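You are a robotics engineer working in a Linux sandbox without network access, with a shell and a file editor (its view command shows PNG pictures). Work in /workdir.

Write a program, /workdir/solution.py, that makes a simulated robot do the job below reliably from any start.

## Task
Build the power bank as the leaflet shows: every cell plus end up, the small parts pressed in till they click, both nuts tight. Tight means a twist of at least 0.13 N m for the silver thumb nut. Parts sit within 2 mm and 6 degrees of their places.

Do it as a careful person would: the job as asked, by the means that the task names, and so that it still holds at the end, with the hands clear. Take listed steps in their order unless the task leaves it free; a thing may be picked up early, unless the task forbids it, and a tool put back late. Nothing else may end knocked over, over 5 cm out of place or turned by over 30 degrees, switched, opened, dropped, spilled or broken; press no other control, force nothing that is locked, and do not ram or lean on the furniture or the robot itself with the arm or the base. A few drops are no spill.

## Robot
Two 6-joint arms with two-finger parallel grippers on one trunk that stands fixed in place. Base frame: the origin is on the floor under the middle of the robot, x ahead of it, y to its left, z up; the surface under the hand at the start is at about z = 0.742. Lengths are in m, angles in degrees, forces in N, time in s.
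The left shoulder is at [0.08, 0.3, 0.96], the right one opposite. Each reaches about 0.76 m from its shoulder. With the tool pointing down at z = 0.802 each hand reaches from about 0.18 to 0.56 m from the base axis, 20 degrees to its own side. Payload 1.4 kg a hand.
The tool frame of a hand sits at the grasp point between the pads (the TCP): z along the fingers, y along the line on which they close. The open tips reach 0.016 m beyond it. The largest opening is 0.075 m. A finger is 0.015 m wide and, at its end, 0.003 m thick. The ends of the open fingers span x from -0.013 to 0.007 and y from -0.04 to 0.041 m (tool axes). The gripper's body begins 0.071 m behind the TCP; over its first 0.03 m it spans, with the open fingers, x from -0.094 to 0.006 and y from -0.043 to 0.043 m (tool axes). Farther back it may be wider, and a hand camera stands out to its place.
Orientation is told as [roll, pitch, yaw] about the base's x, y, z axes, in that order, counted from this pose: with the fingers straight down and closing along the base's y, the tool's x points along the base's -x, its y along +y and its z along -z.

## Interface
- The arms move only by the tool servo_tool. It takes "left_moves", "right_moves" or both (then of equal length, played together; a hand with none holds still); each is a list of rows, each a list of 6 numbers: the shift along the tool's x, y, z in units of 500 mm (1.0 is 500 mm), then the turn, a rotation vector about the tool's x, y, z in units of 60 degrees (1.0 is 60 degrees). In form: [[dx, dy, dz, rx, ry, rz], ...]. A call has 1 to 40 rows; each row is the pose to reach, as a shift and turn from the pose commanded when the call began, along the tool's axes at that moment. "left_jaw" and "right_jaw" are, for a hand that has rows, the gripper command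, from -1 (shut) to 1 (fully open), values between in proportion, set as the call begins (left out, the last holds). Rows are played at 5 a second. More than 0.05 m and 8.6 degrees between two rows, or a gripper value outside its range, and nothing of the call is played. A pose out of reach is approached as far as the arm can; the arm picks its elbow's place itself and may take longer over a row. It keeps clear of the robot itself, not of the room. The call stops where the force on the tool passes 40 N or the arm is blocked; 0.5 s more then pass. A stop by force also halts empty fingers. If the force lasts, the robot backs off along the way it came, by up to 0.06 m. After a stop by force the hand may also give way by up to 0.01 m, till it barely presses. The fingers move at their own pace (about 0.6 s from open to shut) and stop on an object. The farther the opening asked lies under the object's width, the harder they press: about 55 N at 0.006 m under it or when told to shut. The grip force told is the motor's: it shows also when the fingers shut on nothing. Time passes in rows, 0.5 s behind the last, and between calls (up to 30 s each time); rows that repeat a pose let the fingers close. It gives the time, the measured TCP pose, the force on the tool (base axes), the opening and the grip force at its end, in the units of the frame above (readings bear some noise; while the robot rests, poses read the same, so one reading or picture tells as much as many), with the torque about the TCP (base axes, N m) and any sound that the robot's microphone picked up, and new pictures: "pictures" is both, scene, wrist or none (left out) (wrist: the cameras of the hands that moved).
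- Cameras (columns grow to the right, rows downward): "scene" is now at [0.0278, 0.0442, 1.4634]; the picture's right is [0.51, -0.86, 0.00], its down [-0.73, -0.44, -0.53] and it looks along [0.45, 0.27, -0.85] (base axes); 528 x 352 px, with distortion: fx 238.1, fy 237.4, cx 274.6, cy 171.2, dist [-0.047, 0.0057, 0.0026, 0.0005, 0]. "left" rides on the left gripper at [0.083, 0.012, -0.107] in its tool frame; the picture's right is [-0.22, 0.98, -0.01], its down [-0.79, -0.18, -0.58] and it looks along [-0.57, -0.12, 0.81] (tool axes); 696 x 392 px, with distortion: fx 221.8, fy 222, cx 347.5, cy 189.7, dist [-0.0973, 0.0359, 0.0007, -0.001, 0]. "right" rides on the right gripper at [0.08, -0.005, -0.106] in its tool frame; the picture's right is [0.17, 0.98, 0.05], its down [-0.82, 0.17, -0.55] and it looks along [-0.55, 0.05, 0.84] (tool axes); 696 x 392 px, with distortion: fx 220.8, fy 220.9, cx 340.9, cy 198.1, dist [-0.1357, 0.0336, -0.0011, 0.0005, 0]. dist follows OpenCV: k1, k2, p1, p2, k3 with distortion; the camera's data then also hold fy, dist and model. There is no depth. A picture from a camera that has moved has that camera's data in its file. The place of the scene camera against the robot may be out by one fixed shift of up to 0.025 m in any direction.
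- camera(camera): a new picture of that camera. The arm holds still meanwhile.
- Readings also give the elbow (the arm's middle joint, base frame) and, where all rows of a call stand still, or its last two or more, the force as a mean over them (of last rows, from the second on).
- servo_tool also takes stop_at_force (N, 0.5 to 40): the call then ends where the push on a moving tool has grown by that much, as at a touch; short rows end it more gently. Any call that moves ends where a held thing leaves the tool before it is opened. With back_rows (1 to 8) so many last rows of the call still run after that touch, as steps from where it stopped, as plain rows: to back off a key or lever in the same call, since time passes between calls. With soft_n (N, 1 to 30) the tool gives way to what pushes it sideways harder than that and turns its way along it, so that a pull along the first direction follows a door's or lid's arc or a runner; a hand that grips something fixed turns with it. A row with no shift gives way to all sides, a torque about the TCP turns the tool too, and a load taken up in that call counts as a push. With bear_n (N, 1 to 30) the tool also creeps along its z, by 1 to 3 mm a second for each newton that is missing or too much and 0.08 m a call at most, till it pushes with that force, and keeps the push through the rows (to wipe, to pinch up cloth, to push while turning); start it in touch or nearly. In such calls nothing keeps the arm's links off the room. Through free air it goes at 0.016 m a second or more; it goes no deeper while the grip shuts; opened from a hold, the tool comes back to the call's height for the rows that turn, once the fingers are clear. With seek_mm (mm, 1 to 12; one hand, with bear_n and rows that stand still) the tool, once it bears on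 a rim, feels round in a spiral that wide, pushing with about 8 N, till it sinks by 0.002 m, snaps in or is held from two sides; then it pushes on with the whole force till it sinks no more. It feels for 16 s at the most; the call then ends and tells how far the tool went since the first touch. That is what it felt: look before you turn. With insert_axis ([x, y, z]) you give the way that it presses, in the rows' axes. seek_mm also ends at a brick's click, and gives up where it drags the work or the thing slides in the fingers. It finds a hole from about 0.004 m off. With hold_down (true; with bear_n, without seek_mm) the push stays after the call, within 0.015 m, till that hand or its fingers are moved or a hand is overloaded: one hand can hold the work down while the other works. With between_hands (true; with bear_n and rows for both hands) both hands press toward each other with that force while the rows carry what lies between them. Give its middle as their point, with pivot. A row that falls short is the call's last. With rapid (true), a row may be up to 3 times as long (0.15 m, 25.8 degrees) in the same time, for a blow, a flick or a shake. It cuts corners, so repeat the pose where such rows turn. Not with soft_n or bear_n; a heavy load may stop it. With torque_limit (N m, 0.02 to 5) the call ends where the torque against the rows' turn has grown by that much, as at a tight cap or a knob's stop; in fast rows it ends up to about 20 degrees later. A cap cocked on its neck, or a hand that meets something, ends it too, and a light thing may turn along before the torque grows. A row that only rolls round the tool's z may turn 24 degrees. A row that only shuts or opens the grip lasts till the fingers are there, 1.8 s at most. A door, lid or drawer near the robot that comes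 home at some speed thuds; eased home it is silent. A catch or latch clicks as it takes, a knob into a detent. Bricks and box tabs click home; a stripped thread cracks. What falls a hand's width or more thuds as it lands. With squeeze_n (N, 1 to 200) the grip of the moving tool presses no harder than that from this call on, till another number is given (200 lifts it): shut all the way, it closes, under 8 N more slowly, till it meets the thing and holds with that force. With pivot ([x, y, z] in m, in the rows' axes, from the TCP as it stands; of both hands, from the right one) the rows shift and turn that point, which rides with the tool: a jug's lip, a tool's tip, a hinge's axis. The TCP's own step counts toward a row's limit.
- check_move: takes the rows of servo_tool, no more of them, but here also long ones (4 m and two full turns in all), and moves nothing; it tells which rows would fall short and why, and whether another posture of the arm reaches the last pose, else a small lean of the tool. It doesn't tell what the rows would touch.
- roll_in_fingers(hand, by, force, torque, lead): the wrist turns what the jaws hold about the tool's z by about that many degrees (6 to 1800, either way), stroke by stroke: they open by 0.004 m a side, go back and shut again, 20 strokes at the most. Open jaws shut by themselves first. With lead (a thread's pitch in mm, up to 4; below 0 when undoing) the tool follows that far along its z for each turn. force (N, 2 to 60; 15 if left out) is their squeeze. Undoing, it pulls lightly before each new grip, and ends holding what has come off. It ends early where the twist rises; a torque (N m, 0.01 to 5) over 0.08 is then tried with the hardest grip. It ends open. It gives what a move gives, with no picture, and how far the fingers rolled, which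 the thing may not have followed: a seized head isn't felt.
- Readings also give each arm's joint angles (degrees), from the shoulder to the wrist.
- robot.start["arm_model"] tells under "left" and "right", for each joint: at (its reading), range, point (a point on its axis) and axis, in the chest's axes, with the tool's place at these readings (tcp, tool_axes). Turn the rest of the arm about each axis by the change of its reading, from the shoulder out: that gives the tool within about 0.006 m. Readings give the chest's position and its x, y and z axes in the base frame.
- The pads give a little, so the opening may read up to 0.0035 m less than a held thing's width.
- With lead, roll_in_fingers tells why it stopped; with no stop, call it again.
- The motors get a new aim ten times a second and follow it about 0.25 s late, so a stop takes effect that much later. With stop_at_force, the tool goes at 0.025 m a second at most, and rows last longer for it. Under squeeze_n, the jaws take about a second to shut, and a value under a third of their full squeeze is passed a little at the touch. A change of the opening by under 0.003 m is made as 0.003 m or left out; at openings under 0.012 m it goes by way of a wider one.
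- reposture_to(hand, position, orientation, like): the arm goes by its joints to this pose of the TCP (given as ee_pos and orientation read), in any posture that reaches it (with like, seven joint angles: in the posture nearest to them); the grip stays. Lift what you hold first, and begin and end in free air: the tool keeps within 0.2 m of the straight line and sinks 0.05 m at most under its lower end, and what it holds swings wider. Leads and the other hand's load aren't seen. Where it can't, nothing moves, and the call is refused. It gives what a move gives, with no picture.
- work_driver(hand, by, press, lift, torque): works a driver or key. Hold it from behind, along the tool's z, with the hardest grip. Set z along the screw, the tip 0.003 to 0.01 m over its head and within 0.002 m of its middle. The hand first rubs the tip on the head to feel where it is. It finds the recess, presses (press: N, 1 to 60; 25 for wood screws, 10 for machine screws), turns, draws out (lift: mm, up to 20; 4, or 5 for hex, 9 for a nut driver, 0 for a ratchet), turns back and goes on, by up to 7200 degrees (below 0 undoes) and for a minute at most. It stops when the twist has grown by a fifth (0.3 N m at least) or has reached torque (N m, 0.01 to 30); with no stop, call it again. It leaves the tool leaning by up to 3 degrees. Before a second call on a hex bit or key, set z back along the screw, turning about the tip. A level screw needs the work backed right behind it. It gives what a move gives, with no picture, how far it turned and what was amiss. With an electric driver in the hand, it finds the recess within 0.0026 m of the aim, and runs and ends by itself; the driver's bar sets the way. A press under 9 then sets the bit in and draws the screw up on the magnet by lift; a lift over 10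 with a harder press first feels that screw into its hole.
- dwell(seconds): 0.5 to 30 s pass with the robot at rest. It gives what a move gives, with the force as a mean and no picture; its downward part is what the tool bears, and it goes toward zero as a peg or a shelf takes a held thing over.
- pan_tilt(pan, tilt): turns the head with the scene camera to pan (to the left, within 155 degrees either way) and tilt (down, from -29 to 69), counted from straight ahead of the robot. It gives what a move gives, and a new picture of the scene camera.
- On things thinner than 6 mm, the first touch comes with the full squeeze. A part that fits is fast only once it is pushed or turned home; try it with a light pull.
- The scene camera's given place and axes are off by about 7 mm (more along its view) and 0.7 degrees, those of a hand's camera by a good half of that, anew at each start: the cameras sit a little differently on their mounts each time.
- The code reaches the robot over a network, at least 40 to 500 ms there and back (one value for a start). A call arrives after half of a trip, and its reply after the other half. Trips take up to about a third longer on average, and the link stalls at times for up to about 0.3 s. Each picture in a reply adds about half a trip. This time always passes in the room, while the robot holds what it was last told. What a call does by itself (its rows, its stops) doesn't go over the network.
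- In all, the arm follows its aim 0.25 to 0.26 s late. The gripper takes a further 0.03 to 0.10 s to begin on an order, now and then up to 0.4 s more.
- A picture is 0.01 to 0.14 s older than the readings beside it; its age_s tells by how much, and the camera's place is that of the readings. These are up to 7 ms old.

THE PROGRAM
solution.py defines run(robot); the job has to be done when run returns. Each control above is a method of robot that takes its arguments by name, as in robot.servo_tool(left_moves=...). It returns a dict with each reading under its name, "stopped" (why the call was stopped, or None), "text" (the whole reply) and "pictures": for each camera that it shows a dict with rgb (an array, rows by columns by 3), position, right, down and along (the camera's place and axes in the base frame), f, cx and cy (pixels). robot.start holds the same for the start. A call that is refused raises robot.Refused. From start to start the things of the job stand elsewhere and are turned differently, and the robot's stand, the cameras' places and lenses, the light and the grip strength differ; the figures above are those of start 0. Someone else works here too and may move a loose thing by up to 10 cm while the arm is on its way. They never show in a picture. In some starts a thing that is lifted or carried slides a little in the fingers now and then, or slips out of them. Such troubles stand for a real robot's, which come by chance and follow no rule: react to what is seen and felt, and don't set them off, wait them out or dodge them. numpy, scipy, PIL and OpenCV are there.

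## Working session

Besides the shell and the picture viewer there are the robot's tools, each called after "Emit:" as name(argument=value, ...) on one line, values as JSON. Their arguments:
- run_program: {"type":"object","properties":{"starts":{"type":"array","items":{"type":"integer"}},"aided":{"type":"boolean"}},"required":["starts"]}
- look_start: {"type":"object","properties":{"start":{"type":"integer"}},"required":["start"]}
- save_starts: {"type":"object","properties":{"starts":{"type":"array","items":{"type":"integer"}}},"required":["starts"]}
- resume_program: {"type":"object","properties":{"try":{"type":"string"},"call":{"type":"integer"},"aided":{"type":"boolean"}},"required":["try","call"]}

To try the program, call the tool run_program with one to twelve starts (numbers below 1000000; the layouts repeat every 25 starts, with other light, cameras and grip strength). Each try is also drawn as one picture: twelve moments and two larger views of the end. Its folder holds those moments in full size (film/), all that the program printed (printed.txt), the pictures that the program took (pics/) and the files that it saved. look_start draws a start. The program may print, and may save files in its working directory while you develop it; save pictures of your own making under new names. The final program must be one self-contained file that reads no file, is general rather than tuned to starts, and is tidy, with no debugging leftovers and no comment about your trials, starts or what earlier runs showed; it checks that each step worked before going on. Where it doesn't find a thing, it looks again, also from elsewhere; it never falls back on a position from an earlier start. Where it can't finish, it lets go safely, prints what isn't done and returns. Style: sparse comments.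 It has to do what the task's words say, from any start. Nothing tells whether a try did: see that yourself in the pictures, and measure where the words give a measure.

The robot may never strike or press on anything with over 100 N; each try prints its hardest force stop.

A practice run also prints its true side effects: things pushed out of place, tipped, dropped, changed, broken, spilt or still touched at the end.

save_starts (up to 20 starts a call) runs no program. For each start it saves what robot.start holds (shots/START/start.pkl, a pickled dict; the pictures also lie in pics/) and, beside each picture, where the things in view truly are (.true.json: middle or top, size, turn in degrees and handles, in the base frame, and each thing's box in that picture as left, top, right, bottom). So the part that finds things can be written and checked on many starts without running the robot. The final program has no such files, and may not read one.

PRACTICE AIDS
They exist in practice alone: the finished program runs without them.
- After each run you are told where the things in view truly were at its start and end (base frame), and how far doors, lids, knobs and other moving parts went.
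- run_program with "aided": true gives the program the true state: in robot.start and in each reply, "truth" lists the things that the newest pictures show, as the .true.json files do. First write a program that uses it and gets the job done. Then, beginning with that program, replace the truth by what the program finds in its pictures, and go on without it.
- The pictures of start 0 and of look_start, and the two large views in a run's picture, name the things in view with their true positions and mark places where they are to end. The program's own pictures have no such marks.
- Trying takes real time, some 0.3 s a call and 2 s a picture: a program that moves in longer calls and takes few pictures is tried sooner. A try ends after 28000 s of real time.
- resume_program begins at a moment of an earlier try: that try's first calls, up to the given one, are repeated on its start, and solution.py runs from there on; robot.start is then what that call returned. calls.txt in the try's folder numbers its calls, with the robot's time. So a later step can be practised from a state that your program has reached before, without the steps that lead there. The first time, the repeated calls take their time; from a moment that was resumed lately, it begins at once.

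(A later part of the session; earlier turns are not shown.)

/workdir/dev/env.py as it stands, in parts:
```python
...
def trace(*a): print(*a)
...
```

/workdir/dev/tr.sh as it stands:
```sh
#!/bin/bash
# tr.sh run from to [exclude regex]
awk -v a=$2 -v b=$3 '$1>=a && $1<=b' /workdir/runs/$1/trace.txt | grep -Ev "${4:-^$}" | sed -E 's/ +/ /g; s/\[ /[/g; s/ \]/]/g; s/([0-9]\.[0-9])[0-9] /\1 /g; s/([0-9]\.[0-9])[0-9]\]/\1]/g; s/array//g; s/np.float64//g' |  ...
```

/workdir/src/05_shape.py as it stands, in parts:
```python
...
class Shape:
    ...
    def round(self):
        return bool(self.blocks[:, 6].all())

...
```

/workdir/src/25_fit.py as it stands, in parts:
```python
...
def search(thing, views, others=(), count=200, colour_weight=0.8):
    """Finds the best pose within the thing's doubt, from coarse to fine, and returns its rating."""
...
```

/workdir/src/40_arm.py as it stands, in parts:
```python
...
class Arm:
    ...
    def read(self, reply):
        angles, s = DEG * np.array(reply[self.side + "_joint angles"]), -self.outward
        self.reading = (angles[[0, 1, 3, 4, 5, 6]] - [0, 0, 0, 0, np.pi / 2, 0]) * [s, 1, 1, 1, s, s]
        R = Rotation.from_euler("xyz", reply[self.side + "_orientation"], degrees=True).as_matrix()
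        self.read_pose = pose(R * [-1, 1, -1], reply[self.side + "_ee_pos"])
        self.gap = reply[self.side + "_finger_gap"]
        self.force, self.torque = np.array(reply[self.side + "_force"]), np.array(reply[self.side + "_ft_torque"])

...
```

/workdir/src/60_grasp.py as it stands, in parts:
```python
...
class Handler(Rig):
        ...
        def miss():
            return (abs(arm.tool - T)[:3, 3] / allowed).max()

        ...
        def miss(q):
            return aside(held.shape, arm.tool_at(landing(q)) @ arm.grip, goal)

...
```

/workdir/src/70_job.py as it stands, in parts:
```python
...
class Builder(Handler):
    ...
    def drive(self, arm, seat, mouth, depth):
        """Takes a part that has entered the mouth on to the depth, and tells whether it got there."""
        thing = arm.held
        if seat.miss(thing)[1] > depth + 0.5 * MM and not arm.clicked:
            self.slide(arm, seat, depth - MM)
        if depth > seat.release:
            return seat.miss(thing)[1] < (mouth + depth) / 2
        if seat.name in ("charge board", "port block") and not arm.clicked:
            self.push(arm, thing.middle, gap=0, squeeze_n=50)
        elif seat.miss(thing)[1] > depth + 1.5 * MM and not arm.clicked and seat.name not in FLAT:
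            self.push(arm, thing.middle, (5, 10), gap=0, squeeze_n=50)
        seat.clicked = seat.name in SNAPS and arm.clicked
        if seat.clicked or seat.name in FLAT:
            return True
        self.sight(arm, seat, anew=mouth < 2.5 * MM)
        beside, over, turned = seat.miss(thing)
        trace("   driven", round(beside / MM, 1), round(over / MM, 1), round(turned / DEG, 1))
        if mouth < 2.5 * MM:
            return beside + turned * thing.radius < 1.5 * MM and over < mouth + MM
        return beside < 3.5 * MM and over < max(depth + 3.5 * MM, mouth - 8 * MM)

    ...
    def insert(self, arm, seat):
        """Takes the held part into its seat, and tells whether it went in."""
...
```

```bash
cd /workdir && python - <<'E'
import sys
sys.path.insert(0,'dev'); from ed import *
sub('''        if depth > seat.release:
            return seat.miss''','''        if depth > seat.release or "cell" in seat.name and seat.miss(thing)[1] < mouth - 5 * MM:
            return seat.miss''')
sub("return beside < 3.5 * MM and over <",'return beside < (8 if "cell" in seat.name else 3.5) * MM and over <')
E
sed -n '/def is_real/,/def refine/p;/def find_parts/,$p' src/30_scene.py | cut -c1-190; grep -h -E "sleeve (is no longer|slipped|was not what|is not to)" runs/0[45]*/trace.txt | wc -l; grep -l -E "sleeve (is no longer|slipped|was not what|is not to)" runs/0[45]*/trace.txt; grep -h "found \[(sleeve" runs/049*/trace.txt runs/05*/trace.txt | cut -c1-60 | awk '$1>50'
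```

```text
    def is_real(self, thing):
        """Whether the thing rests on something, and is neither a picture on a leaflet nor one that is known already."""
        lift = -thing.reach(-UP) - self.level
        return ((lift < 16 * MM or self.clearance(moved(thing.T, thing.shape.balls()), [thing, *self.boards], False) < 6 * MM)
                and all(board.shape.distance(board.T, thing.middle - (0.05 if thing.small and lift > 3 * MM else 0.028) * board.T[:3, 2])
                        > -0.025 for board in self.boards)
                and all(norm(t.middle - thing.middle) > 0.01 for t in self.named(thing.shape.name) if t is not thing))

    def is_free(self, thing):
        """Whether the thing is clear of all that is known, and neither on nor under a loose part."""
        room = max(min(np.subtract(*thing.shape.bounds()[::-1])) / 2 - 3 * MM, MM)
        column = thing.middle + np.arange(-20, 21, 2)[:, None] * MM * UP
        return self.is_real(thing) and all(
            other.shape.distance(other.T, column if other in self.loose() else thing.middle).min() > room
            and norm(other.middle - thing.middle) > 8 * MM for other in self.things if other is not thing)

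    def refine(self, thing, views, flat=3.0, height=2.5, tilt=1.0):
    def find_parts(self, mosaic, any_lie=False, least=0.25):
        """Adds the missing things that the mosaic's views show, and returns them."""
        known = len(self.things)
        for name, wanted in self.missing().items():
            found = sorted(self.candidates(mosaic, name, wanted, any_lie), key=merit, reverse=True)
            trace("found", [(t, round(100 * merit(t))) for t in found])
            for thing in found:
                plain = merit(thing) / thing.shape.plainness ** any_lie > least + 0.05 * (not thing.upright)
                if plain and name in self.missing() and self.is_free(thing):
                    self.things.append(thing)
        return self.things[known:]

    def find_holder(self, mosaic):
        shape, best = self.shapes["holder in jig"], (0.3, None, None)
        rests = [shift(z=self.level + z) for z in np.arange(-12, 12, 4) * MM]
        for trial, scale in itertools.product(mosaic.candidates(shape, rests, 3), (0.95 * MM, MM, 1.05 * MM)):
            shape.scale, thing = scale, Thing(shape, trial.T)
            views = best_views(mosaic.views, thing, 6)
            best = max(best, (search(thing.doubt(3, 4, 0.05, 4), views), thing, scale), key=lambda item: item[0])
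        trace("holder", best)
        if best[1] is None:
            raise Trouble("the cell holder is not to be seen")
        _, both, shape.scale = best
        mosaic.maps.clear()
        views = best_views(mosaic.views, both, 14)
        fit([both.doubt(3, 3, 0.05, 3)], views, (), (3, 2, 2, 1.5), rescale=True)
        for other in self.shapes.values():
            other.scale = shape.scale
        self.level = both.T[2, 3] - 7.5 * shape.scale
        self.holder, jig = (Thing(self.shapes[name], both.T).doubt(1, 0.2, 0.05, 1) for name in ("holder", "jig"))
        self.things, self.stack = [self.holder, jig], [self.holder]
        fit(self.things, views)
5
runs/043_start4/trace.txt
runs/047_start102/trace.txt
runs/047_start104/trace.txt
runs/048_start209/trace.txt
runs/049_start212/trace.txt
757 found [(sleeve, 27), (sleeve, 11)]
757 found [(sleeve, 27), (sleeve, 12)]
786 found [(sleeve, 37), (sleeve, 34)]
786 found [(sleeve, 37), (sleeve, 35)]
1134 found [(sleeve, 38)]
1134 found [(sleeve, 38)]
905 found [(sleeve, 49)]
833 found [(sleeve, 35)]
833 found [(sleeve, 35)]
896 found [(sleeve, 45)]
```

```bash
cd /workdir && for f in runs/049*/trace.txt runs/05[0-3]*/trace.txt; do n=$(grep -c "twist" $f); [ $n -gt 2 ] && echo "== $f" && grep "twist" $f | cut -c1-170; done; W=110 dev/tr.sh 053_start300 807 960 "trim|lies" | awk '{printf "%s | ", $0}' | cut -c1-2500
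```

```text
== runs/049_start205/trace.txt
1099   twist 0.05 [ 0.  0. -3.  1.  3.  1.  4. -0.  1. -3.  5.  2.  3.  0. -1.  1. -2. -2.]
1146   twist 0.02 [ 0.  0. 11. 11.  8. 13. 14. 15. 14. 19. 18. 15. 19. 23. 23. 28.]
1313   twist 0.05 [ 0.  0.  3.  2.  2.  2.  4. -1.  3.  5. -0.  2. -1.  4.  0.  1.  4.  2.]
1355   twist 0.06 [ 0.  0.  0.  6.  4.  2.  8.  1.  2.  6.  4.  4.  6. -1.  9.  5.  9.  6.]
1407   twist 0.06 [ 0.  0.  6.  3.  3.  5.  7.  2.  5. -2. -3. -0. -0. 11. 21. 26. 26.]
== runs/049_start209/trace.txt
1422   twist 0.07 [ 0.  0. -3.  3.  4.  3.  2.  1.  6.  1.  6.  7.  2.  7.  3. 11. 10.  8.]
1480   twist 0.06 [ 0.  0.  0.  2.  3. -0.  3.  0.  8.  1.  2.  5.  6.  5.  6.  8.  5.  6.]
1543   twist 0.04 [ 0.  0.  9.  6.  3.  2.  9.  5.  2. -5. -6.  1.  8. 21.  9. 12. 12.  8.]
1581   twist 0.07 [ 0.  0. 27. 24. 25.]
1808   twist 0.05 [ 0.  0.  0. -3.  2.  1. -5. -1. -2. -1.  1. -3. -3. -4.  1. -2.  4.  1.]
1862   twist 0.05 [ 0.  0.  6. 10.  6.  4.  7.  6.  3.  5.  5.  6.  5.  5.  7.  6. 10.  3.]
1928   twist 0.02 [ 0.  0. 15.  8. 16. 33. 34.]
== runs/049_start212/trace.txt
1480   twist 0.06 [ 0.  0. 44.]
1512   twist 0.07 [ 0.  0. 52.]
1555   twist 0.05 [ 0.  0. 44.]
1587   twist 0.05 [ 0.  0. 42.]
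1618   twist 0.04 [ 0.  0. 47.]
1656   twist 0.06 [ 0.  0. 45.]
1692   twist 0.06 [ 0.  0. 47.]
1721   twist 0.03 [ 0.  0. 46.]
1764   twist 0.06 [ 0.  0. 47.]
1800   twist 0.05 [ 0.  0. 30. 72.]
1977   twist 0.06 [ 0.  0.  4. -5. -0.  1. -1.  1.  1.  4.  2.  7.  8. 17. 18. 23. 16. 18.]
2020   twist 0.04 [ 0.  0. 16. 17. 19. 26. 20. 28.]
== runs/049_start218/trace.txt
832   twist 0.04 [ 0.  0.  6. -2.  3.  3.  0.  3.  5.  1.  5.  5.  4.  6.  3.  5.  3.  8.]
869   twist 0.06 [ 0.  0. -3. -5.  4. 15. 16. 16. 15. 19. 22. 24. 21.]
951   twist 0.04 [ 0.  0.  6.  8. 11. 11. 11. 13. 11. 19. 16. 16. 23. 19. 25.]
== runs/049_start223/trace.txt
1787   twist 0.05 [ 0.  0. 29. 62.]
1987   twist 0.06 [ 0.  0.  2.  4.  7. 10. 10.  9. 11.  5. 11.  1.  7.  3.  7.  3.  6.  4.]
2039   twist 0.06 [ 0.  0.  8.  6. 12.  8.  9.  4.  9.  9. 11.  8.  5.  7.  8.  8. 10.  9.]
2089   twist 0.04 [ 0.  0. 10.  6.  5.  4.  8.  8.  7.  8. 11. 11.  9.  8. 12. 12. 15. 10.]
2141   twist 0.04 [ 0.  0. 10.  8. 11.  8. 10. 11.  8. 12.  6.  8.  9. 12. 12. 11. 12. 11.]
2189   twist 0.05 [ 0.  0. 20.  8.  7.  8.  4. 11. 10.  7. 11. 11. 12.  7. 10.  7.  4.  2.]
2243   twist 0.07 [ 0.  0. 23.  6.  7.  8.  6.  7.  6.  3.  6.  9. 11.  8.  9. 12. 12. 14.]
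2291   twist 0.05 [ 0.  0. 10. 12.  8. 12.  9. 12. 15. 15. 12. 12. 15. 13. 15. 12. 13. 16.]
2341   twist 0.06 [ 0.  0. 21. 23. 22. 14. 18. 13. 11.  3.  8. 20. 10. 15.  9.  9. 14. 16.]
2375   twist 0.05 [ 0.  0.  8.  6. 13. 42.]
== runs/049_start224/trace.txt
1080   twist 0.04 [ 0.  0.  7.  5.  2.  4.  1. -1.  1.  3.  1.  2.  2.  1.  4. -0.  1.  4.]
1122   twist 0.06 [ 0.  0. 12. 15. 13. 11.  9. 10.  0. -1. -2.  7. 12. 14. 17. 19. 21. 22.]
1319   twist 0.05 [ 0.  0.  0. -1. -3. -1. -4. -3.  1.  3. -1.  3. -3.  0.  0.  0. -2. -1.]
1355   twist 0.05 [ 0.  0. -5.  2. 10. 15.  9. 15. 17. 19. 18. 24. 22. 28.]
== runs/053_start300/trace.txt
770   twist 0.04 [ 0.  0. 14. 14. 14. 15. 20. 19. 21. 21. 23.] 18
911   twist 0.06 [ 0.  0.  0. -2. -1.  1.  2. -1.  0.  0.  1.] 18
952   twist 0.09 [ 0.  0. -9. -8.  3.  6.  9. 14. 18. 13. 16. 15. 21. 25. 25.] 17
== runs/053_start309/trace.txt
1309   twist 0.03 [ 0.  0.  6.  7. 12. 11. 14. 14.  9.  9. 17. 15. 13. 11. 16. 12. 16.  6. 11. 17.] 18
1327   twist 0.08 [ 0.  0. 25. 23. 30.] 17
1589   twist 0.08 [ 0.  0. -3.  6. -0.  5.  5. 12.  6. 10. 12. 24. 15. 18. 17. 13. 21. 25. 17. 25.] 18
== runs/053_start315/trace.txt
1092   twist 0.04 [ 0.  0.  5. -3. -2.  4.  4.  7. 10. 12. 14. 16. 16. 17. 15. 17. 18. 21. 25.] 17
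1263   twist 0.03 [ 0.  0.  0.  2. -1.  4. -5.  1. -2.  1.  1. -1.  6.  1.  6.  5.  2.  4.  5.  4.  3.  1.  2. -0.  1.] 18
1320   twist 0.05 [ 0.  0.  9.  7.  9. 16. 11.  8. 11. 17. 15. 16. 18. 19. 18. 22. 26.] 17
== runs/053_start320/trace.txt
1259   twist 0.04 [ 0.  0.  6.  6.  7.  8. 14. 12. 13. 19. 15. 14. 24. 20. 21.] 17
1420   twist 0.07 [ 0.  0. -2. -4. -0. -2.  3.  2. -0. -2.] 16
1458   twist 0.05 [ 0.  0.  6.  8. 10. 13. 13. 16. 16. 20. 21. 19. 19.] 17
807 inspect nut [0.0 -0.7 4.2 -1.0 -2.4 1.1] [63, 61, 52] 0.6 0 | 807 ADV 15 nut t 1973 cpu 141 | 815 miss [0.6 0.9 0.8] 0.9 203 | 816 stroke 17.3 [2.0 -1.1 0.8] | 818 stroke 18.2 [1.4 -0.8 -0.6] | 820 stroke 18.0 [0.4 -1.0 -0.4] | 822 stroke 17.3 [1.4 -0.8 -0.7] | 824 stroke 18.2 [0.9 -1.2 -0.0] | 827 miss [-0.2 -0.9 -0.2] 0.9 201 | 828 stroke 18.0 [0.5 -0.5 -0.3] | 830 stroke 17.3 [1.5 -0.2 0.2] | 832 stroke 18.2 [0.2 -1.2 -0.2] | 834 stroke 18.0 [0.2 -1.0 -0.8] | 836 stroke 17.3 [0.2 -1.1 0.1] | 839 miss [-0.8 0.7 1.0] 1.0 199 | 840 stroke 18.2 [0.2 -1.5 1.2] | 842 stroke 18.0 [-0.6 -1.0 -0.8] | 844 stroke 17.3 [-0.1 -1.0 0.2] | 846 stroke 18.2 [-0.9 -1.7 0.2] | 848 stroke 18.0 [-0.8 -0.6 0.7] | 851 miss [-0.1 0.2 -0.1] 0.2 196 | 852 stroke 17.3 [0.5 -1.2 0.3] | 854 stroke 18.2 [-0.3 -1.4 -0.5] | 856 stroke 18.0 [0.3 -0.9 -0.7] | 858 stroke 17.3 [-0.7 -1.3 -0.1] | 860 stroke 18.2 [0.1 -1.0 -0.3] | 863 miss [0.5 -0.3 0.4] 0.5 199 | 864 stroke 18.0 [0.5 -0.1 0.7] | 866 stroke 17.3 [1.5 0.1 0.0] | 868 stroke 18.2 [0.5 -0.7 -0.5] | 870 stroke 18.0 [1.0 -0.6 -0.2] | 872 stroke 17.3 [0.9 -1.0 0.3] | 875 miss [-0.3 0.4 -0.5] 0.5 196 | 876 stroke 18.2 [2.2 -0.2 0.2] | 878 stroke 18.0 [1.5 -1.3 -0.0] | 880 stroke 17.3 [2.4 -0.5 -0.1] | 882 stroke 18.2 [1.5 -1.1 0.0] | 884 stroke 18.0 [0.9 -1.5 0.0] | 887 miss [-1.0 0.2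 0.9] 1.0 198 | 888 stroke 17.3 [1.6 -0.6 0.5] | 890 stroke 18.2 [2.2 -0.5 -0.4] | 892 stroke 18.0 [0.9 -1.3 0.4] | 895 miss [-1.4 -0.7 0.1] 1.3 257 | 897 miss [0.2 0.1 -1.0] 1.0 257 | 911 twist 0.0 [0. 0. 0. -2. -1. 1. 2. -1. 0. 0. 1.] 18 | 918 miss [0.2 0.3 0.8] 0.8 198 | 919 stroke 17.5 [1.6 -0.4 0.6] | 921 stroke 17.5 [0.5 -1.1 -0.2] | 923 stroke 17.5 [0.5 -0.4 -1.0] | 925 stroke 17.5 [0.9 -0.1 -0.4] | 927 stroke 17.8 [-0.4 -1.2 -1.1] | 930 miss [-0.1 -0.9 -0.4] 0.8 197 | 931 stroke 17.8 [0.2 -0.6 -1.0] | 934 miss [-0.6 -0.9 -0.2] 0.9 240 | 952 twist 0.0 [0. 0. -9. -8. 3. 6. 9. 14. 18. 13. 16. 15. 21. 25. 25.] 17 | 955 ADV 16 button t 2468 cpu 144 | 955 plan button [293.4 46.2 746.3] left 1.5 5 | 959 seen [0.1 -0.0 0.3] 0.6 0.9 13 | 
```

```bash
cd /workdir && python - <<'E'
import glob,re,numpy as np
for f in sorted(glob.glob('runs/053_start*/trace.txt')+glob.glob('runs/04[789]_start*/trace.txt'),key=lambda f:int(f[14:17])%25):
    T=open(f).read();sup=[int(l.split()[-1]) for l in T.split('\n') if ' trim ' in l]
    d=[float(x) for x in re.findall(r'float64\((0\.\d+)\)\)',T)];ag=[float(x) for x in re.findall(r'gauge.*array\(\[.*?\]\), ([\d.]+)',T)]
    r=[int(x) for x in re.findall(r'gauge \[.*?\] \[(\d+)',T)];n8=re.search(r'(\d+) ADV 8',T)
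    if sup: print(f[5:17],'support',np.percentile(sup,[10,50]).round(),'dist',d and np.percentile(d[:40],[25,50,75]).round(2),'agree',ag and np.median(ag[:40]).round(2),'rating',np.median(r[:50]),'moved',T.count('has moved'),'calls8',n8 and n8[1])
E
```

```text
053_start300 support [ 56. 160.] dist [0.23 0.25 0.29] agree 0.76 rating 54.0 moved 0 calls8 412
049_start200 support [ 3. 86.] dist [0.25 0.29 0.32] agree 0.74 rating 56.0 moved 1 calls8 422
048_start200 support [113. 184.] dist [0.25 0.29 0.31] agree 0.77 rating 58.0 moved 0 calls8 436
053_start301 support [ 18. 158.] dist [0.29 0.32 0.37] agree 0.74 rating 53.0 moved 0 calls8 448
047_start101 support [110. 135.] dist [0.24 0.28 0.35] agree 0.79 rating 57.5 moved 0 calls8 None
047_start102 support [106. 254.] dist [0.2  0.21 0.23] agree 0.78 rating 54.5 moved 0 calls8 427
053_start303 support [141. 246.] dist [0.21 0.25 0.35] agree 0.83 rating 56.0 moved 7 calls8 710
047_start103 support [150. 207.] dist [0.21 0.25 0.28] agree 0.75 rating 49.5 moved 2 calls8 438
053_start304 support [16. 75.] dist [0.23 0.26 0.29] agree 0.8 rating 52.0 moved 2 calls8 724
049_start204 support [ 93. 324.] dist [0.19 0.21 0.24] agree 0.78 rating 57.0 moved 1 calls8 491
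048_start204 support [ 38. 258.] dist [0.19 0.21 0.23] agree 0.84 rating 55.0 moved 0 calls8 None
047_start104 support [ 11. 105.] dist [0.18 0.2  0.24] agree 0.78 rating 53.0 moved 0 calls8 520
048_start205 support [ 44. 196.] dist [0.23 0.26 0.32] agree 0.77 rating 49.5 moved 0 calls8 566
047_start105 support [59. 93.] dist [0.19 0.24 0.27] agree 0.78 rating 54.5 moved 2 calls8 None
049_start205 support [ 8. 71.] dist [0.23 0.24 0.31] agree 0.74 rating 51.0 moved 2 calls8 477
053_start306 support [ 65. 108.] dist [0.21 0.22 0.25] agree 0.78 rating 52.5 moved 1 calls8 485
049_start206 support [ 4. 58.] dist [0.22 0.24 0.26] agree 0.75 rating 55.5 moved 2 calls8 494
047_start106 support [ 15. 155.] dist [0.2  0.23 0.23] agree 0.81 rating 55.5 moved 1 calls8 448
048_start206 support [ 39. 133.] dist [0.23 0.25 0.28] agree 0.76 rating 54.5 moved 0 calls8 430
053_start307 support [ 58. 160.] dist [0.22 0.24 0.27] agree 0.84 rating 57.0 moved 0 calls8 582
047_start107 support [166. 280.] dist [0.19 0.22 0.24] agree 0.78 rating 50.0 moved 3 calls8 None
047_start108 support [ 93. 128.] dist [0.21 0.24 0.27] agree 0.79 rating 58.0 moved 0 calls8 437
053_start309 support [114. 164.] dist [0.19 0.21 0.25] agree 0.75 rating 51.5 moved 6 calls8 574
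048_start209 support [176. 249.] dist [0.19 0.21 0.23] agree 0.82 rating 53.0 moved 3 calls8 545
049_start209 support [ 37. 156.] dist [0.19 0.21 0.22] agree 0.85 rating 54.5 moved 2 calls8 562
053_start310 support [53. 76.] dist [0.23 0.3  0.36] agree 0.74 rating 49.5 moved 2 calls8 726
047_start110 support [ 23. 138.] dist [0.21 0.23 0.26] agree 0.8 rating 51.0 moved 1 calls8 497
048_start211 support [ 24. 106.] dist [0.2  0.23 0.25] agree 0.79 rating 55.5 moved 0 calls8 607
047_start112 support [191. 260.] dist [0.2  0.2  0.24] agree 0.82 rating 55.0 moved 1 calls8 None
049_start212 support [ 43. 182.] dist [0.2  0.22 0.25] agree 0.82 rating 54.0 moved 2 calls8 593
048_start213 support [ 56. 167.] dist [0.23 0.26 0.3 ] agree 0.75 rating 54.0 moved 0 calls8 388
048_start214 support [ 43. 186.] dist [0.22 0.29 0.33] agree 0.7 rating 47.5 moved 0 calls8 682
053_start315 support [142. 310.] dist [0.2  0.22 0.24] agree 0.8 rating 57.0 moved 2 calls8 500
049_start216 support [ 5. 65.] dist [0.19 0.24 0.27] agree 0.76 rating 47.0 moved 8 calls8 545
048_start217 support [18. 48.] dist [0.2  0.22 0.27] agree 0.73 rating 52.5 moved 1 calls8 502
049_start218 support [  6. 142.] dist [0.31 0.33 0.35] agree 0.72 rating 53.0 moved 0 calls8 459
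053_start319 support [113. 240.] dist [0.27 0.31 0.33] agree 0.78 rating 54.0 moved 0 calls8 538
048_start219 support [141. 182.] dist [0.22 0.3  0.36] agree 0.78 rating 55.0 moved 0 calls8 451
049_start219 support [28. 91.] dist [0.26 0.3  0.32] agree 0.76 rating 54.5 moved 3 calls8 377
053_start320 support [ 38. 175.] dist [0.22 0.25 0.28] agree 0.79 rating 51.0 moved 0 calls8 615
047_start120 support [ 73. 214.] dist [0.21 0.22 0.25] agree 0.76 rating 54.0 moved 0 calls8 574
049_start221 support [14. 92.] dist [0.25 0.29 0.34] agree 0.72 rating 52.0 moved 1 calls8 669
048_start222 support [100. 131.] dist [0.21 0.24 0.26] agree 0.72 rating 46.0 moved 0 calls8 539
047_start122 support [121. 162.] dist [0.21 0.26 0.28] agree 0.74 rating 50.0 moved 0 calls8 417
053_start323 support [ 77. 145.] dist [0.23 0.24 0.28] agree 0.78 rating 53.0 moved 1 calls8 490
049_start223 support [  2. 159.] dist [0.21 0.26 0.3 ] agree 0.78 rating 51.0 moved 0 calls8 584
048_start223 support [ 76. 154.] dist [0.22 0.25 0.29] agree 0.76 rating 48.5 moved 2 calls8 543
049_start224 support [ 28. 272.] dist [0.23 0.25 0.29] agree 0.74 rating 49.5 moved 1 calls8 443
```

```bash
cd /workdir && ls && ls dev src && cat dev/sol_dev.py dev/go.py dev/rec.py dev/env.py dev/build.py && cat /tmp/smoke.py
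```

```text
dev
mont.py
pics
runs
shots
solution.py
src
start0
tab.py
v
dev:
__pycache__
an1.py
an2.py
an3.py
an4.py
an5.py
an6.py
an7.py
build.py
ch.py
d.py
data.py
det.py
ed.py
en.py
env.py
exp_hook.py
fake.py
fing.py
fing2.py
fr.py
ga.py
go.py
grasp_nestle.bak
gv.py
ks.py
lag.py
lib0.py
mc.py
mem.py
mk.py
mkrev.py
plan.py
r
rat.py
rec.py
refit.py
revs.py
rv.py
sfm.py
sfm2.py
side.py
sl.py
sm.py
sol_dev.py
sp.py
st.py
survey_old.py
t1.py
t10.py
t11.py
t12.py
t2.py
t3.py
t4.py
t5.py
t6.py
t7.py
t8.py
t9.py
th2.pkl
top.py
tr.sh
tt.py
watchdog.sh
x1.py

src:
00_geom.py
02_calib.py
05_shape.py
10_view.py
20_map.py
25_fit.py
30_scene.py
40_arm.py
50_rig.py
60_grasp.py
70_job.py
import sys
sys.path.insert(0, '/workdir/dev')
import go
def run(robot): go.run(robot)
from env import *
import env,json,traceback
from rec import Rec
import ctypes;trim=ctypes.CDLL(None).malloc_trim
def key(r): return [*r['left_joint angles'],*r['right_joint angles'],r['time']/100]
class Dev(Builder):
    def advance(s,seat):
        r=s.robot;s.seat,s.calls=seat,r.n;V=[a.view for a in s.arms]
        for o in [s]+s.arms: o.robot=o.view=None
        f=os.path.abspath(f'st/{r.n}.pkl');pickle.dump(s,open(f,'wb'))
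        print(json.dumps([f,key(r.last)]),file=open('/workdir/runs/index.txt','a'))
        for o in [s]+s.arms: o.robot=r
        for a,v in zip(s.arms,V): a.view=v
        env.trace('ADV',len(s.scene.stack)-1,seat.name,'t',round(r.last['time']),'cpu',round(time.process_time()))
        if r.last['time']>s.cap: raise Cap(len(s.scene.stack)-1)
        trim(0)
        return Builder.advance(s,seat)
def state(f,robot=None):
    b=restore(f.replace('/workdir/runs/','').replace('.pkl',''),robot,Dev)
    for a in b.arms:
        c=a.calibration
        if 'mount' not in c.__dict__: c.mount=c.bracket
        if len(c.values)==24:
            n=Calibration(c.base,c.given_mount);n.cov[:24,:24]=c.cov;c.cov,c.prior,c.spread,c.values=n.cov,n.prior,n.spread,np.r_[c.values,np.zeros(9)]
            b.scene.boards=[x for x in b.scene.boards if .3<x.T[2,2]<.7]+[fence(b.scene.holder)]
    if not hasattr(b,'leads'):
        b.leads,b.lost,b.in_the_way=[],[],None
        for x in b.scene.things: x.dubious,x.origin=False,None
    return b
class Cap(Exception): pass
def run(robot,upto=18,more=99,job=None,cap=6800):
    Dev.cap=cap+robot.start['time']
    robot=Rec(robot);f=open('trace.txt','w');os.makedirs('st',exist_ok=True)
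    env.trace=lambda *a:print(robot.n,*a,file=f,flush=True)
    try:
        if robot.start['time']>1:
            I=[json.loads(l) for l in open('/workdir/runs/index.txt')];p,k=min(I,key=lambda i:norm(np.subtract(i[1],key(robot.start))))
            env.trace('RESUME',p,norm(np.subtract(k,key(robot.start))));b=state(p,robot);S=env.Seat
            def once(*a): env.Seat=S;return b.seat
            if any(a.held for a in b.arms): env.Seat=once
        else: b=Dev(robot);b.take_stock();trim(0)
        try:
            st=STEPS[0]
            if job: job(b);more=0
            for st in STEPS[len(b.scene.stack)-1:upto][:more]: b.carry_out(st)
            print('built',len(b.scene.stack)-1)
        except Trouble as e: print('FAIL',len(b.scene.stack)-1,st.name,e)
        except Cap as e: print('CAP',e)
        b.withdraw()
    except Exception: print(traceback.format_exc()[-700:]);env.trace(traceback.format_exc())
    robot.camera(camera='scene');env.trace('END',round(robot.last['time']))
import json,os
class Rec:
    """logs every call of the robot"""
    def __init__(s,robot):
        s._r=robot;s.start=robot.start;s.Refused=robot.Refused;s._f=open('log.jsonl','w');s.n=0;s.truth=robot.start.get('truth');s.tag=''
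        s._note('start',{},robot.start)
    def _note(s,name,kw,r):
        d={k:v for k,v in r.items() if k not in('pictures','arm_model')};d.update(call=name,n=s.n,kw=kw,pics=list(r.get('pictures') or []),tag=s.tag)
        if r.get('truth'): s.truth=r['truth']
        if 'left_joint angles' in r and 'right_joint angles' in r: s.last=d
        s._f.write(json.dumps(d,default=lambda a:a.tolist())+'\n');s._f.flush()
    def __getattr__(s,name):
        f=getattr(s._r,name)
        def g(**kw):
            r=f(**kw);s.n+=1;s._note(name,kw,r);return r
        return g
    def tr(s,key):
        return ' '.join(f"[{' '.join(str(round(1000*x)) for x in t['centre'])} z{round(1000*t['foot_top_z'][0])}-{round(1000*t['foot_top_z'][1])} T{t['tilt']} y{t['yaw']:.0f}]" for t in s.truth or [] if key in t['name'])
import sys,glob,time,pickle,os
os.environ['OMP_NUM_THREADS']=os.environ['OPENBLAS_NUM_THREADS']='1'
sys.path.insert(0,'/workdir/dev');sys.path.insert(0,'/workdir')
def trace(*a): print(*a)
for _f in sorted(glob.glob('/workdir/src/*.py')): exec(compile(open(_f).read(),_f,'exec'))
np.set_printoptions(precision=2,suppress=True,linewidth=200)
from data import load,gn,scatter
import lib0
def survey_views(run):
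    L=load(run);cal={}
    for h in('left','right'):
        cal[h]=Calibration(lib0.BASE[h],inv(lib0.readT(h,L[0]))@camera_pose(L[0]['pictures'][h]))
    V=[View(d['pictures'][h],cal[h],lib0.readq(h,d),d[h+'_finger_gap']) for d in L[1:] for h in d['pictures'] if h!='scene']
    return L,cal,V
def dense(s):
    L,cal,V=survey_views(f'/workdir/runs/{s}');f=f'/workdir/runs/{s}/dense.pkl'
    if not os.path.exists(f):
        z=rough_alignment([v for v in V if v.eye[2]>0.95][::2])
        for v in V: v.T=v.calibration.camera(v.q)[0]
        M=Landmarks()
        for rnd in range(2):
            for i,v in enumerate(V[rnd::2]):
                O=sorted(V,key=lambda o:norm(o.eye-v.eye))[1:16]
                M.extend(v,O,UP,z+np.arange(-0.02,0.03,0.002))
                if rnd:
                    n=rot(2,-6*DEG)@rot(1,-58*DEG)@UP;M.extend(v,O,n,n@[0.72,0,z]+np.arange(-0.08,0.08,0.003))
            M.refine(V);M.refine(V)
        pickle.dump(([v.T for v in V],{h:cal[h].values for h in cal}),open(f,'wb'))
    Ts,vals=pickle.load(open(f,'rb'))
    for v,T in zip(V,Ts): v.T=T
    for h in cal: cal[h].values=vals[h]
    return L,cal,V
def ortho(V,T,w,h,res,n=12,minc=0.4,gamma=1.0):
    """median picture of the plane z=0 of frame T; x right, y up"""
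    gx,gy=np.meshgrid(np.arange(-w/2,w/2,res),np.arange(h/2,-h/2,-res));G=apply(T,np.stack([gx,gy,0*gx],-1));c=T[:3,3]
    sc=[(unit(v.eye-c)@T[:3,2])/norm(v.eye-c)*((v.room(v.project(G[::20,::20]))>0).mean()>0.9)*(unit(v.eye-c)@T[:3,2]>minc) for v in V]
    S=[]
    for i in np.argsort(sc)[::-1][:n]:
        if sc[i]<=0 and S: break
        v=V[i];uv=v.project(G);a=sample(v.rgb,uv,cv2.INTER_CUBIC).astype('f')*(150/np.median(v.rgb[v.free>0][::20],0));a[v.room(uv)==0]=np.nan;S.append(a)
    return (255*np.clip(np.nan_to_num(np.nanmean(S,0))/255,0,1)**gamma).astype(np.uint8)[...,::-1].copy()
def ticks(im,res,step=5):
    H,W=im.shape[:2]
    for k in range(-40,41):
        d=k*step*MM/res;l=9 if k%2==0 else 4
        for a,b in(((W/2+d,0),(W/2+d,l)),((W/2+d,H),(W/2+d,H-l)),((0,H/2+d),(l,H/2+d)),((W,H/2+d),(W-l,H/2+d))): cv2.line(im,tuple(int(round(x)) for x in a),tuple(int(round(x)) for x in b),(0,0,255) if k==0 else (0,255,255))
    return im
def sheet(ims,out,width=1500):
    x=y=hh=0;M=np.zeros((4000,width,3),np.uint8)
    for im in ims:
        h,w=im.shape[:2]
        if x+w>width: x,y,hh=0,y+hh+2,0
        M[y:y+h,x:x+w]=im;x+=w+2;hh=max(hh,h)
    cv2.imwrite(out,M[:y+hh])
def lookat(v,c,w,h,res,gamma=0.7,im=None):
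    """re-projects a view onto an upright virtual camera looking at c; returns picture and projector"""
    z=unit(np.array(c)-v.eye);x=unit(np.cross(z,UP));y=np.cross(z,x);d=norm(c-v.eye)
    gx,gy=np.meshgrid(np.arange(-w/2,w/2,res),np.arange(-h/2,h/2,res));uv=v.project(c+gx[...,None]*x+gy[...,None]*y)
    a=sample(v.rgb,uv,cv2.INTER_CUBIC).astype('f')*(150/np.median(v.rgb[v.free>0][::20],0));a[((uv<0)|(uv>v.lens.size)).any(-1)]=0
    def pr(P):
        Q=np.asarray(P)-v.eye;return (np.stack([Q@x,Q@y],-1)*d/(Q@z)[...,None]+[w/2,h/2])/res
    return (255*np.clip(a/255,0,1)**gamma).astype(np.uint8)[...,::-1].copy(),pr
NAMES={'black top plate':'top plate','blue charge board':'charge board','green round cell':'green cell','pink round cell':'pink cell','silver thumb nut':'nut','square lamp chip':'lamp chip','teal case sleeve':'sleeve','white port block':'port block','yellow contact plate':'contact plate','white lamp dome':'dome','red push button':'button'}
def show(v,things,others=(),px=240,gamma=0.7,w=None,c=None,aspect=0.8):
    t=things[0];w=w or 2.3*t.radius;im,pr=lookat(v,t.middle if c is None else c,w,w*aspect,w/px,gamma)
    for t,col in zip(things,[(0,0,255),(0,255,0),(255,0,255)]*9):
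        for u in pr(apply(t.T,outline(v,t,{*others,*things})[0])):
            if 0<=u[0]<im.shape[1]-1 and 0<=u[1]<im.shape[0]-1: im[int(u[1]):int(u[1])+2,int(u[0]):int(u[0])+2]=col
    return im
def measure(pairs,others):
    """pairs: (thing, views); prints corrections of each rim and line"""
    sh=pairs[0][0].shape;E=sh.edges.copy();ids={t:i for i,t in enumerate(dict.fromkeys(sh.tags))};sh.edges[:,7]=np.sign(E[:,7])*[ids[t]+1 for t in sh.tags];R={}
    for thing,views in pairs:
        for v in views:
            P,Tn,W=outline(v,thing,others)
            if len(P)<4: continue
            uv,n,f,su,pl=edge_offsets(v,thing.T,P,Tn,2.5);pull=(v.slopes(apply(thing.T,P),sh.scale*thing.T[:3,:3].T)@n[...,None])[...,0]
            for t,i in ids.items():
                k=W==i+1;p=P[k]/sh.scale
                if t[0]=='rim': o=np.cross(Tn[k],UP);J=np.c_[pull[k],(pull[k]*o)[:,:2]/2]
                else: o=unit(np.cross(Tn[k],np.cross(p-t[1:4],Tn[k])))*(t[7]>0);J=np.c_[pull[k],(pull[k]*o).sum(1)/2,0*f[k]]
                R.setdefault(t,[]).append(np.c_[J,f[k],(su*pl)[k],pl[k]])
    sh.edges=E
    for t,a in R.items():
        a=np.concatenate(a);x=np.zeros(5)
        if a[:,6].sum()<5: continue
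        for it in range(15): r=a[:,5]-a[:,:5]@x;w=a[:,6]/(1+(r/0.4)**2);x=np.linalg.solve((a[:,:5].T*w)@a[:,:5]+0.3*np.eye(5),(a[:,:5].T*w)@a[:,5])
        print(' ',t[0],*[f'{z:g}' for z in t[1:]],'|',*[f'{z:.1f}' for z in x],'ok %.2f'%(a[abs(r)<.5,6].sum()/a[:,7].sum()))
def compare(sc,truth):
    """rigidly aligns truth to the found things; prints misses"""
    A=[(NAMES[t['name']],np.array(t['centre']),t) for t in truth if t['name'] in NAMES];X=np.eye(4)
    for tol in(0.05,0.02,0.008,0.005):
        P=[]
        for n,c,t in A:
            m=min(sc.named(n),key=lambda a:norm(a.middle-apply(X,c)),default=None);P.append((c,m.middle if m else c+1,m))
        a,b=np.array([p[0] for p in P]),np.array([p[1] for p in P]);k=norm(apply(X,a)-b)<tol
        R=Rotation.align_vectors(b[k]-b[k].mean(0),a[k]-a[k].mean(0))[0].as_matrix();X=pose(R,b[k].mean(0)-R@a[k].mean(0))
    e=(b-apply(X,a))/MM;z0=min(t['foot_top_z'][0] for t in truth);sz=[t['size'][0] for t in truth if t['name']=='black top plate']
    bad=[(n,np.round(d).tolist()) for (n,c,t),d in zip(A,e) if norm(d)>3.5]+[(n,'yaw') for (n,c,t),p in zip(A,P) if p[2] and n in('top plate','contact plate','charge board') and abs(wrap(heading(p[2].T)-t['yaw']*DEG))>0.1]
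    print('  tilt',X[:2,2]/DEG,'level %.1f'%((sc.level-apply(X,[*sc.holder.T[:2,3],z0])[2])/MM),'size %.1f'%(116*sc.holder.shape.scale/MM),sz,'rms',e[k].std(0),'BAD',bad,'missing',[n for n,c in {'rack':1,**PARTS}.items() if len(sc.named(n))<c])
    return X
def save(b,name):
    r=b.robot;b.calls=r.n
    for o in [b]+b.arms: o.robot=None
    pickle.dump(b,open(name+'.pkl','wb'));print('SAVED',name,'call',r.n)
    for o in [b]+b.arms: o.robot=r
def restore(f,robot=None,cls=None):
    b=pickle.load(open(f'/workdir/runs/{f}.pkl','rb'))
    for o in [b]+b.arms: o.robot=robot
    if robot: robot.n=getattr(b,'calls',164)
    for n,s in make_shapes().items():
        o=b.scene.shapes.setdefault(n,s);sc=o.scale;o.__dict__=dict(s.__dict__,scale=sc)
    b.arms[1].partner,b.arms[0].partner=b.arms
    for a in b.arms: a.__dict__.setdefault("sure_grip",a.grip)
    b.scene.__dict__.setdefault("mistaken",[])
    if cls: b.__class__=cls
    return b
def snap(b,ts,ims,w=.13,px=300):
    for a in b.arms: ims.append(show(b.look(a),ts,b.scene.things,px,w=w))
    sheet(ims,'/workdir/v/a.png')
def placed(b,run,calls=None):
    """the hand pictures of a run, placed by the landmarks of state b: {call: view}"""
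    out={}
    for d in load(f'/workdir/runs/{run}',False)[1:]:
        for a in b.arms:
            if a.side in d['pictures'] and (calls is None or d['n'] in calls):
                p=d['pictures'][a.side];p['rgb']=cv2.imread(p['file'])[...,::-1].copy();a.read(d)
                v=View(p,a.calibration,a.reading,a.gap);v.mask_hand(2);b.scene.landmarks.place(v);v.side=a.side;out[d['n']]=v
    return out
Thing.reviewed=False;Rig.focus=None
"""joins src/*.py into one tidy file: build.py [target]"""
import glob,re,ast,sys,collections
src=''.join(open(f).read() for f in sorted(glob.glob('/workdir/src/*.py')))
text=''.join(l for l in src.splitlines(True) if not l.strip().startswith('trace(') and not l.rstrip().endswith('# dev'))
tree=ast.parse(text);open(sys.argv[1] if sys.argv[1:] else '/tmp/built.py','w').write(text)
words=collections.Counter(re.findall(r'\w+',text))
for n in ast.walk(tree):
    if isinstance(n,(ast.FunctionDef,ast.ClassDef)) and words[n.name]<2 and n.name!='run' and not n.name.startswith('__'): print('unused def',n.name)
    if isinstance(n,ast.Attribute) and isinstance(n.ctx,ast.Store) and not any(isinstance(m,ast.Attribute) and m.attr==n.attr and isinstance(m.ctx,ast.Load) for m in ast.walk(tree)): print('unread attr',n.attr)
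    if isinstance(n,(ast.FunctionDef,ast.Module)):
        N=[m for m in ast.walk(n) if isinstance(m,ast.Name)];got={m.id for m in N if isinstance(m.ctx,ast.Load)}
        made={m.id for m in N if isinstance(m.ctx,ast.Store)}|{m.arg for m in ast.walk(n) if isinstance(m,ast.arg)}|{m.asname or m.name for m in ast.walk(n) if isinstance(m,ast.alias)}
        left={w for w in made-got-{'_','self'} if isinstance(n,ast.FunctionDef) or words[w]<2}
        if left: print('unused in',getattr(n,'name','module'),left)
L=text.splitlines();print(len(L),'lines; longest',max(map(len,L)),'; trace' if 'trace' in text else '')
from rv import *
import fake
def mk(run,call):
    r=fake.Fake();t=Try(run);b=state(f'{t.dir}/st/{max(m for m in t.marks if m<=call)}.pkl',r);r.bind(b);b.__class__=Builder;b.setbacks=0
    b.confirm=lambda *a,**k:None;b.gauge=lambda *a,**k:None
    return r,b
loud('plan','coax','make way','miss','trim','gap','twist','shunt')
r,b=mk('048.206',933)
try: b.fetch(Seat(STEPS[13],b.scene))
except Trouble as e: print('T',e)
r,b=mk('048.204',470)
try: b.fetch(Seat(STEPS[7],b.scene))
except Trouble as e: print('T',e)
r,b=mk('048.217',950);s=Seat(STEPS[14],b.scene);n=next(filter(s.holds,b.scene.loose('nut')));loud('twist','stroke');r.width=.018
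a,p=b.choose_stroke(n);print(a.side,len(p),(a.joints(n.T@p)[:,2]/DEG).round())
loud('x');print(b.screw(n,s,.002),r.n)
for run,st in (('049.209',10),('049.221',16),('049.221',9),('049.221',14)):
    L=open(Try(run).dir+'/trace.txt').read().split('\n');n=[int(l.split()[0]) for l in L if f'ADV {st} ' in l][1]
    r,b=mk(run,n);s=b.seat;a=next(a for a in b.arms if a.held);r.width=a.width;loud('depth')
    b.travel(a,a.joints(s.at(s.hover)@inv(a.grip)));b.look(a)
    for k in (0,1): print(run,n,b.enter(a,s,*s.mouths[0],k))
```

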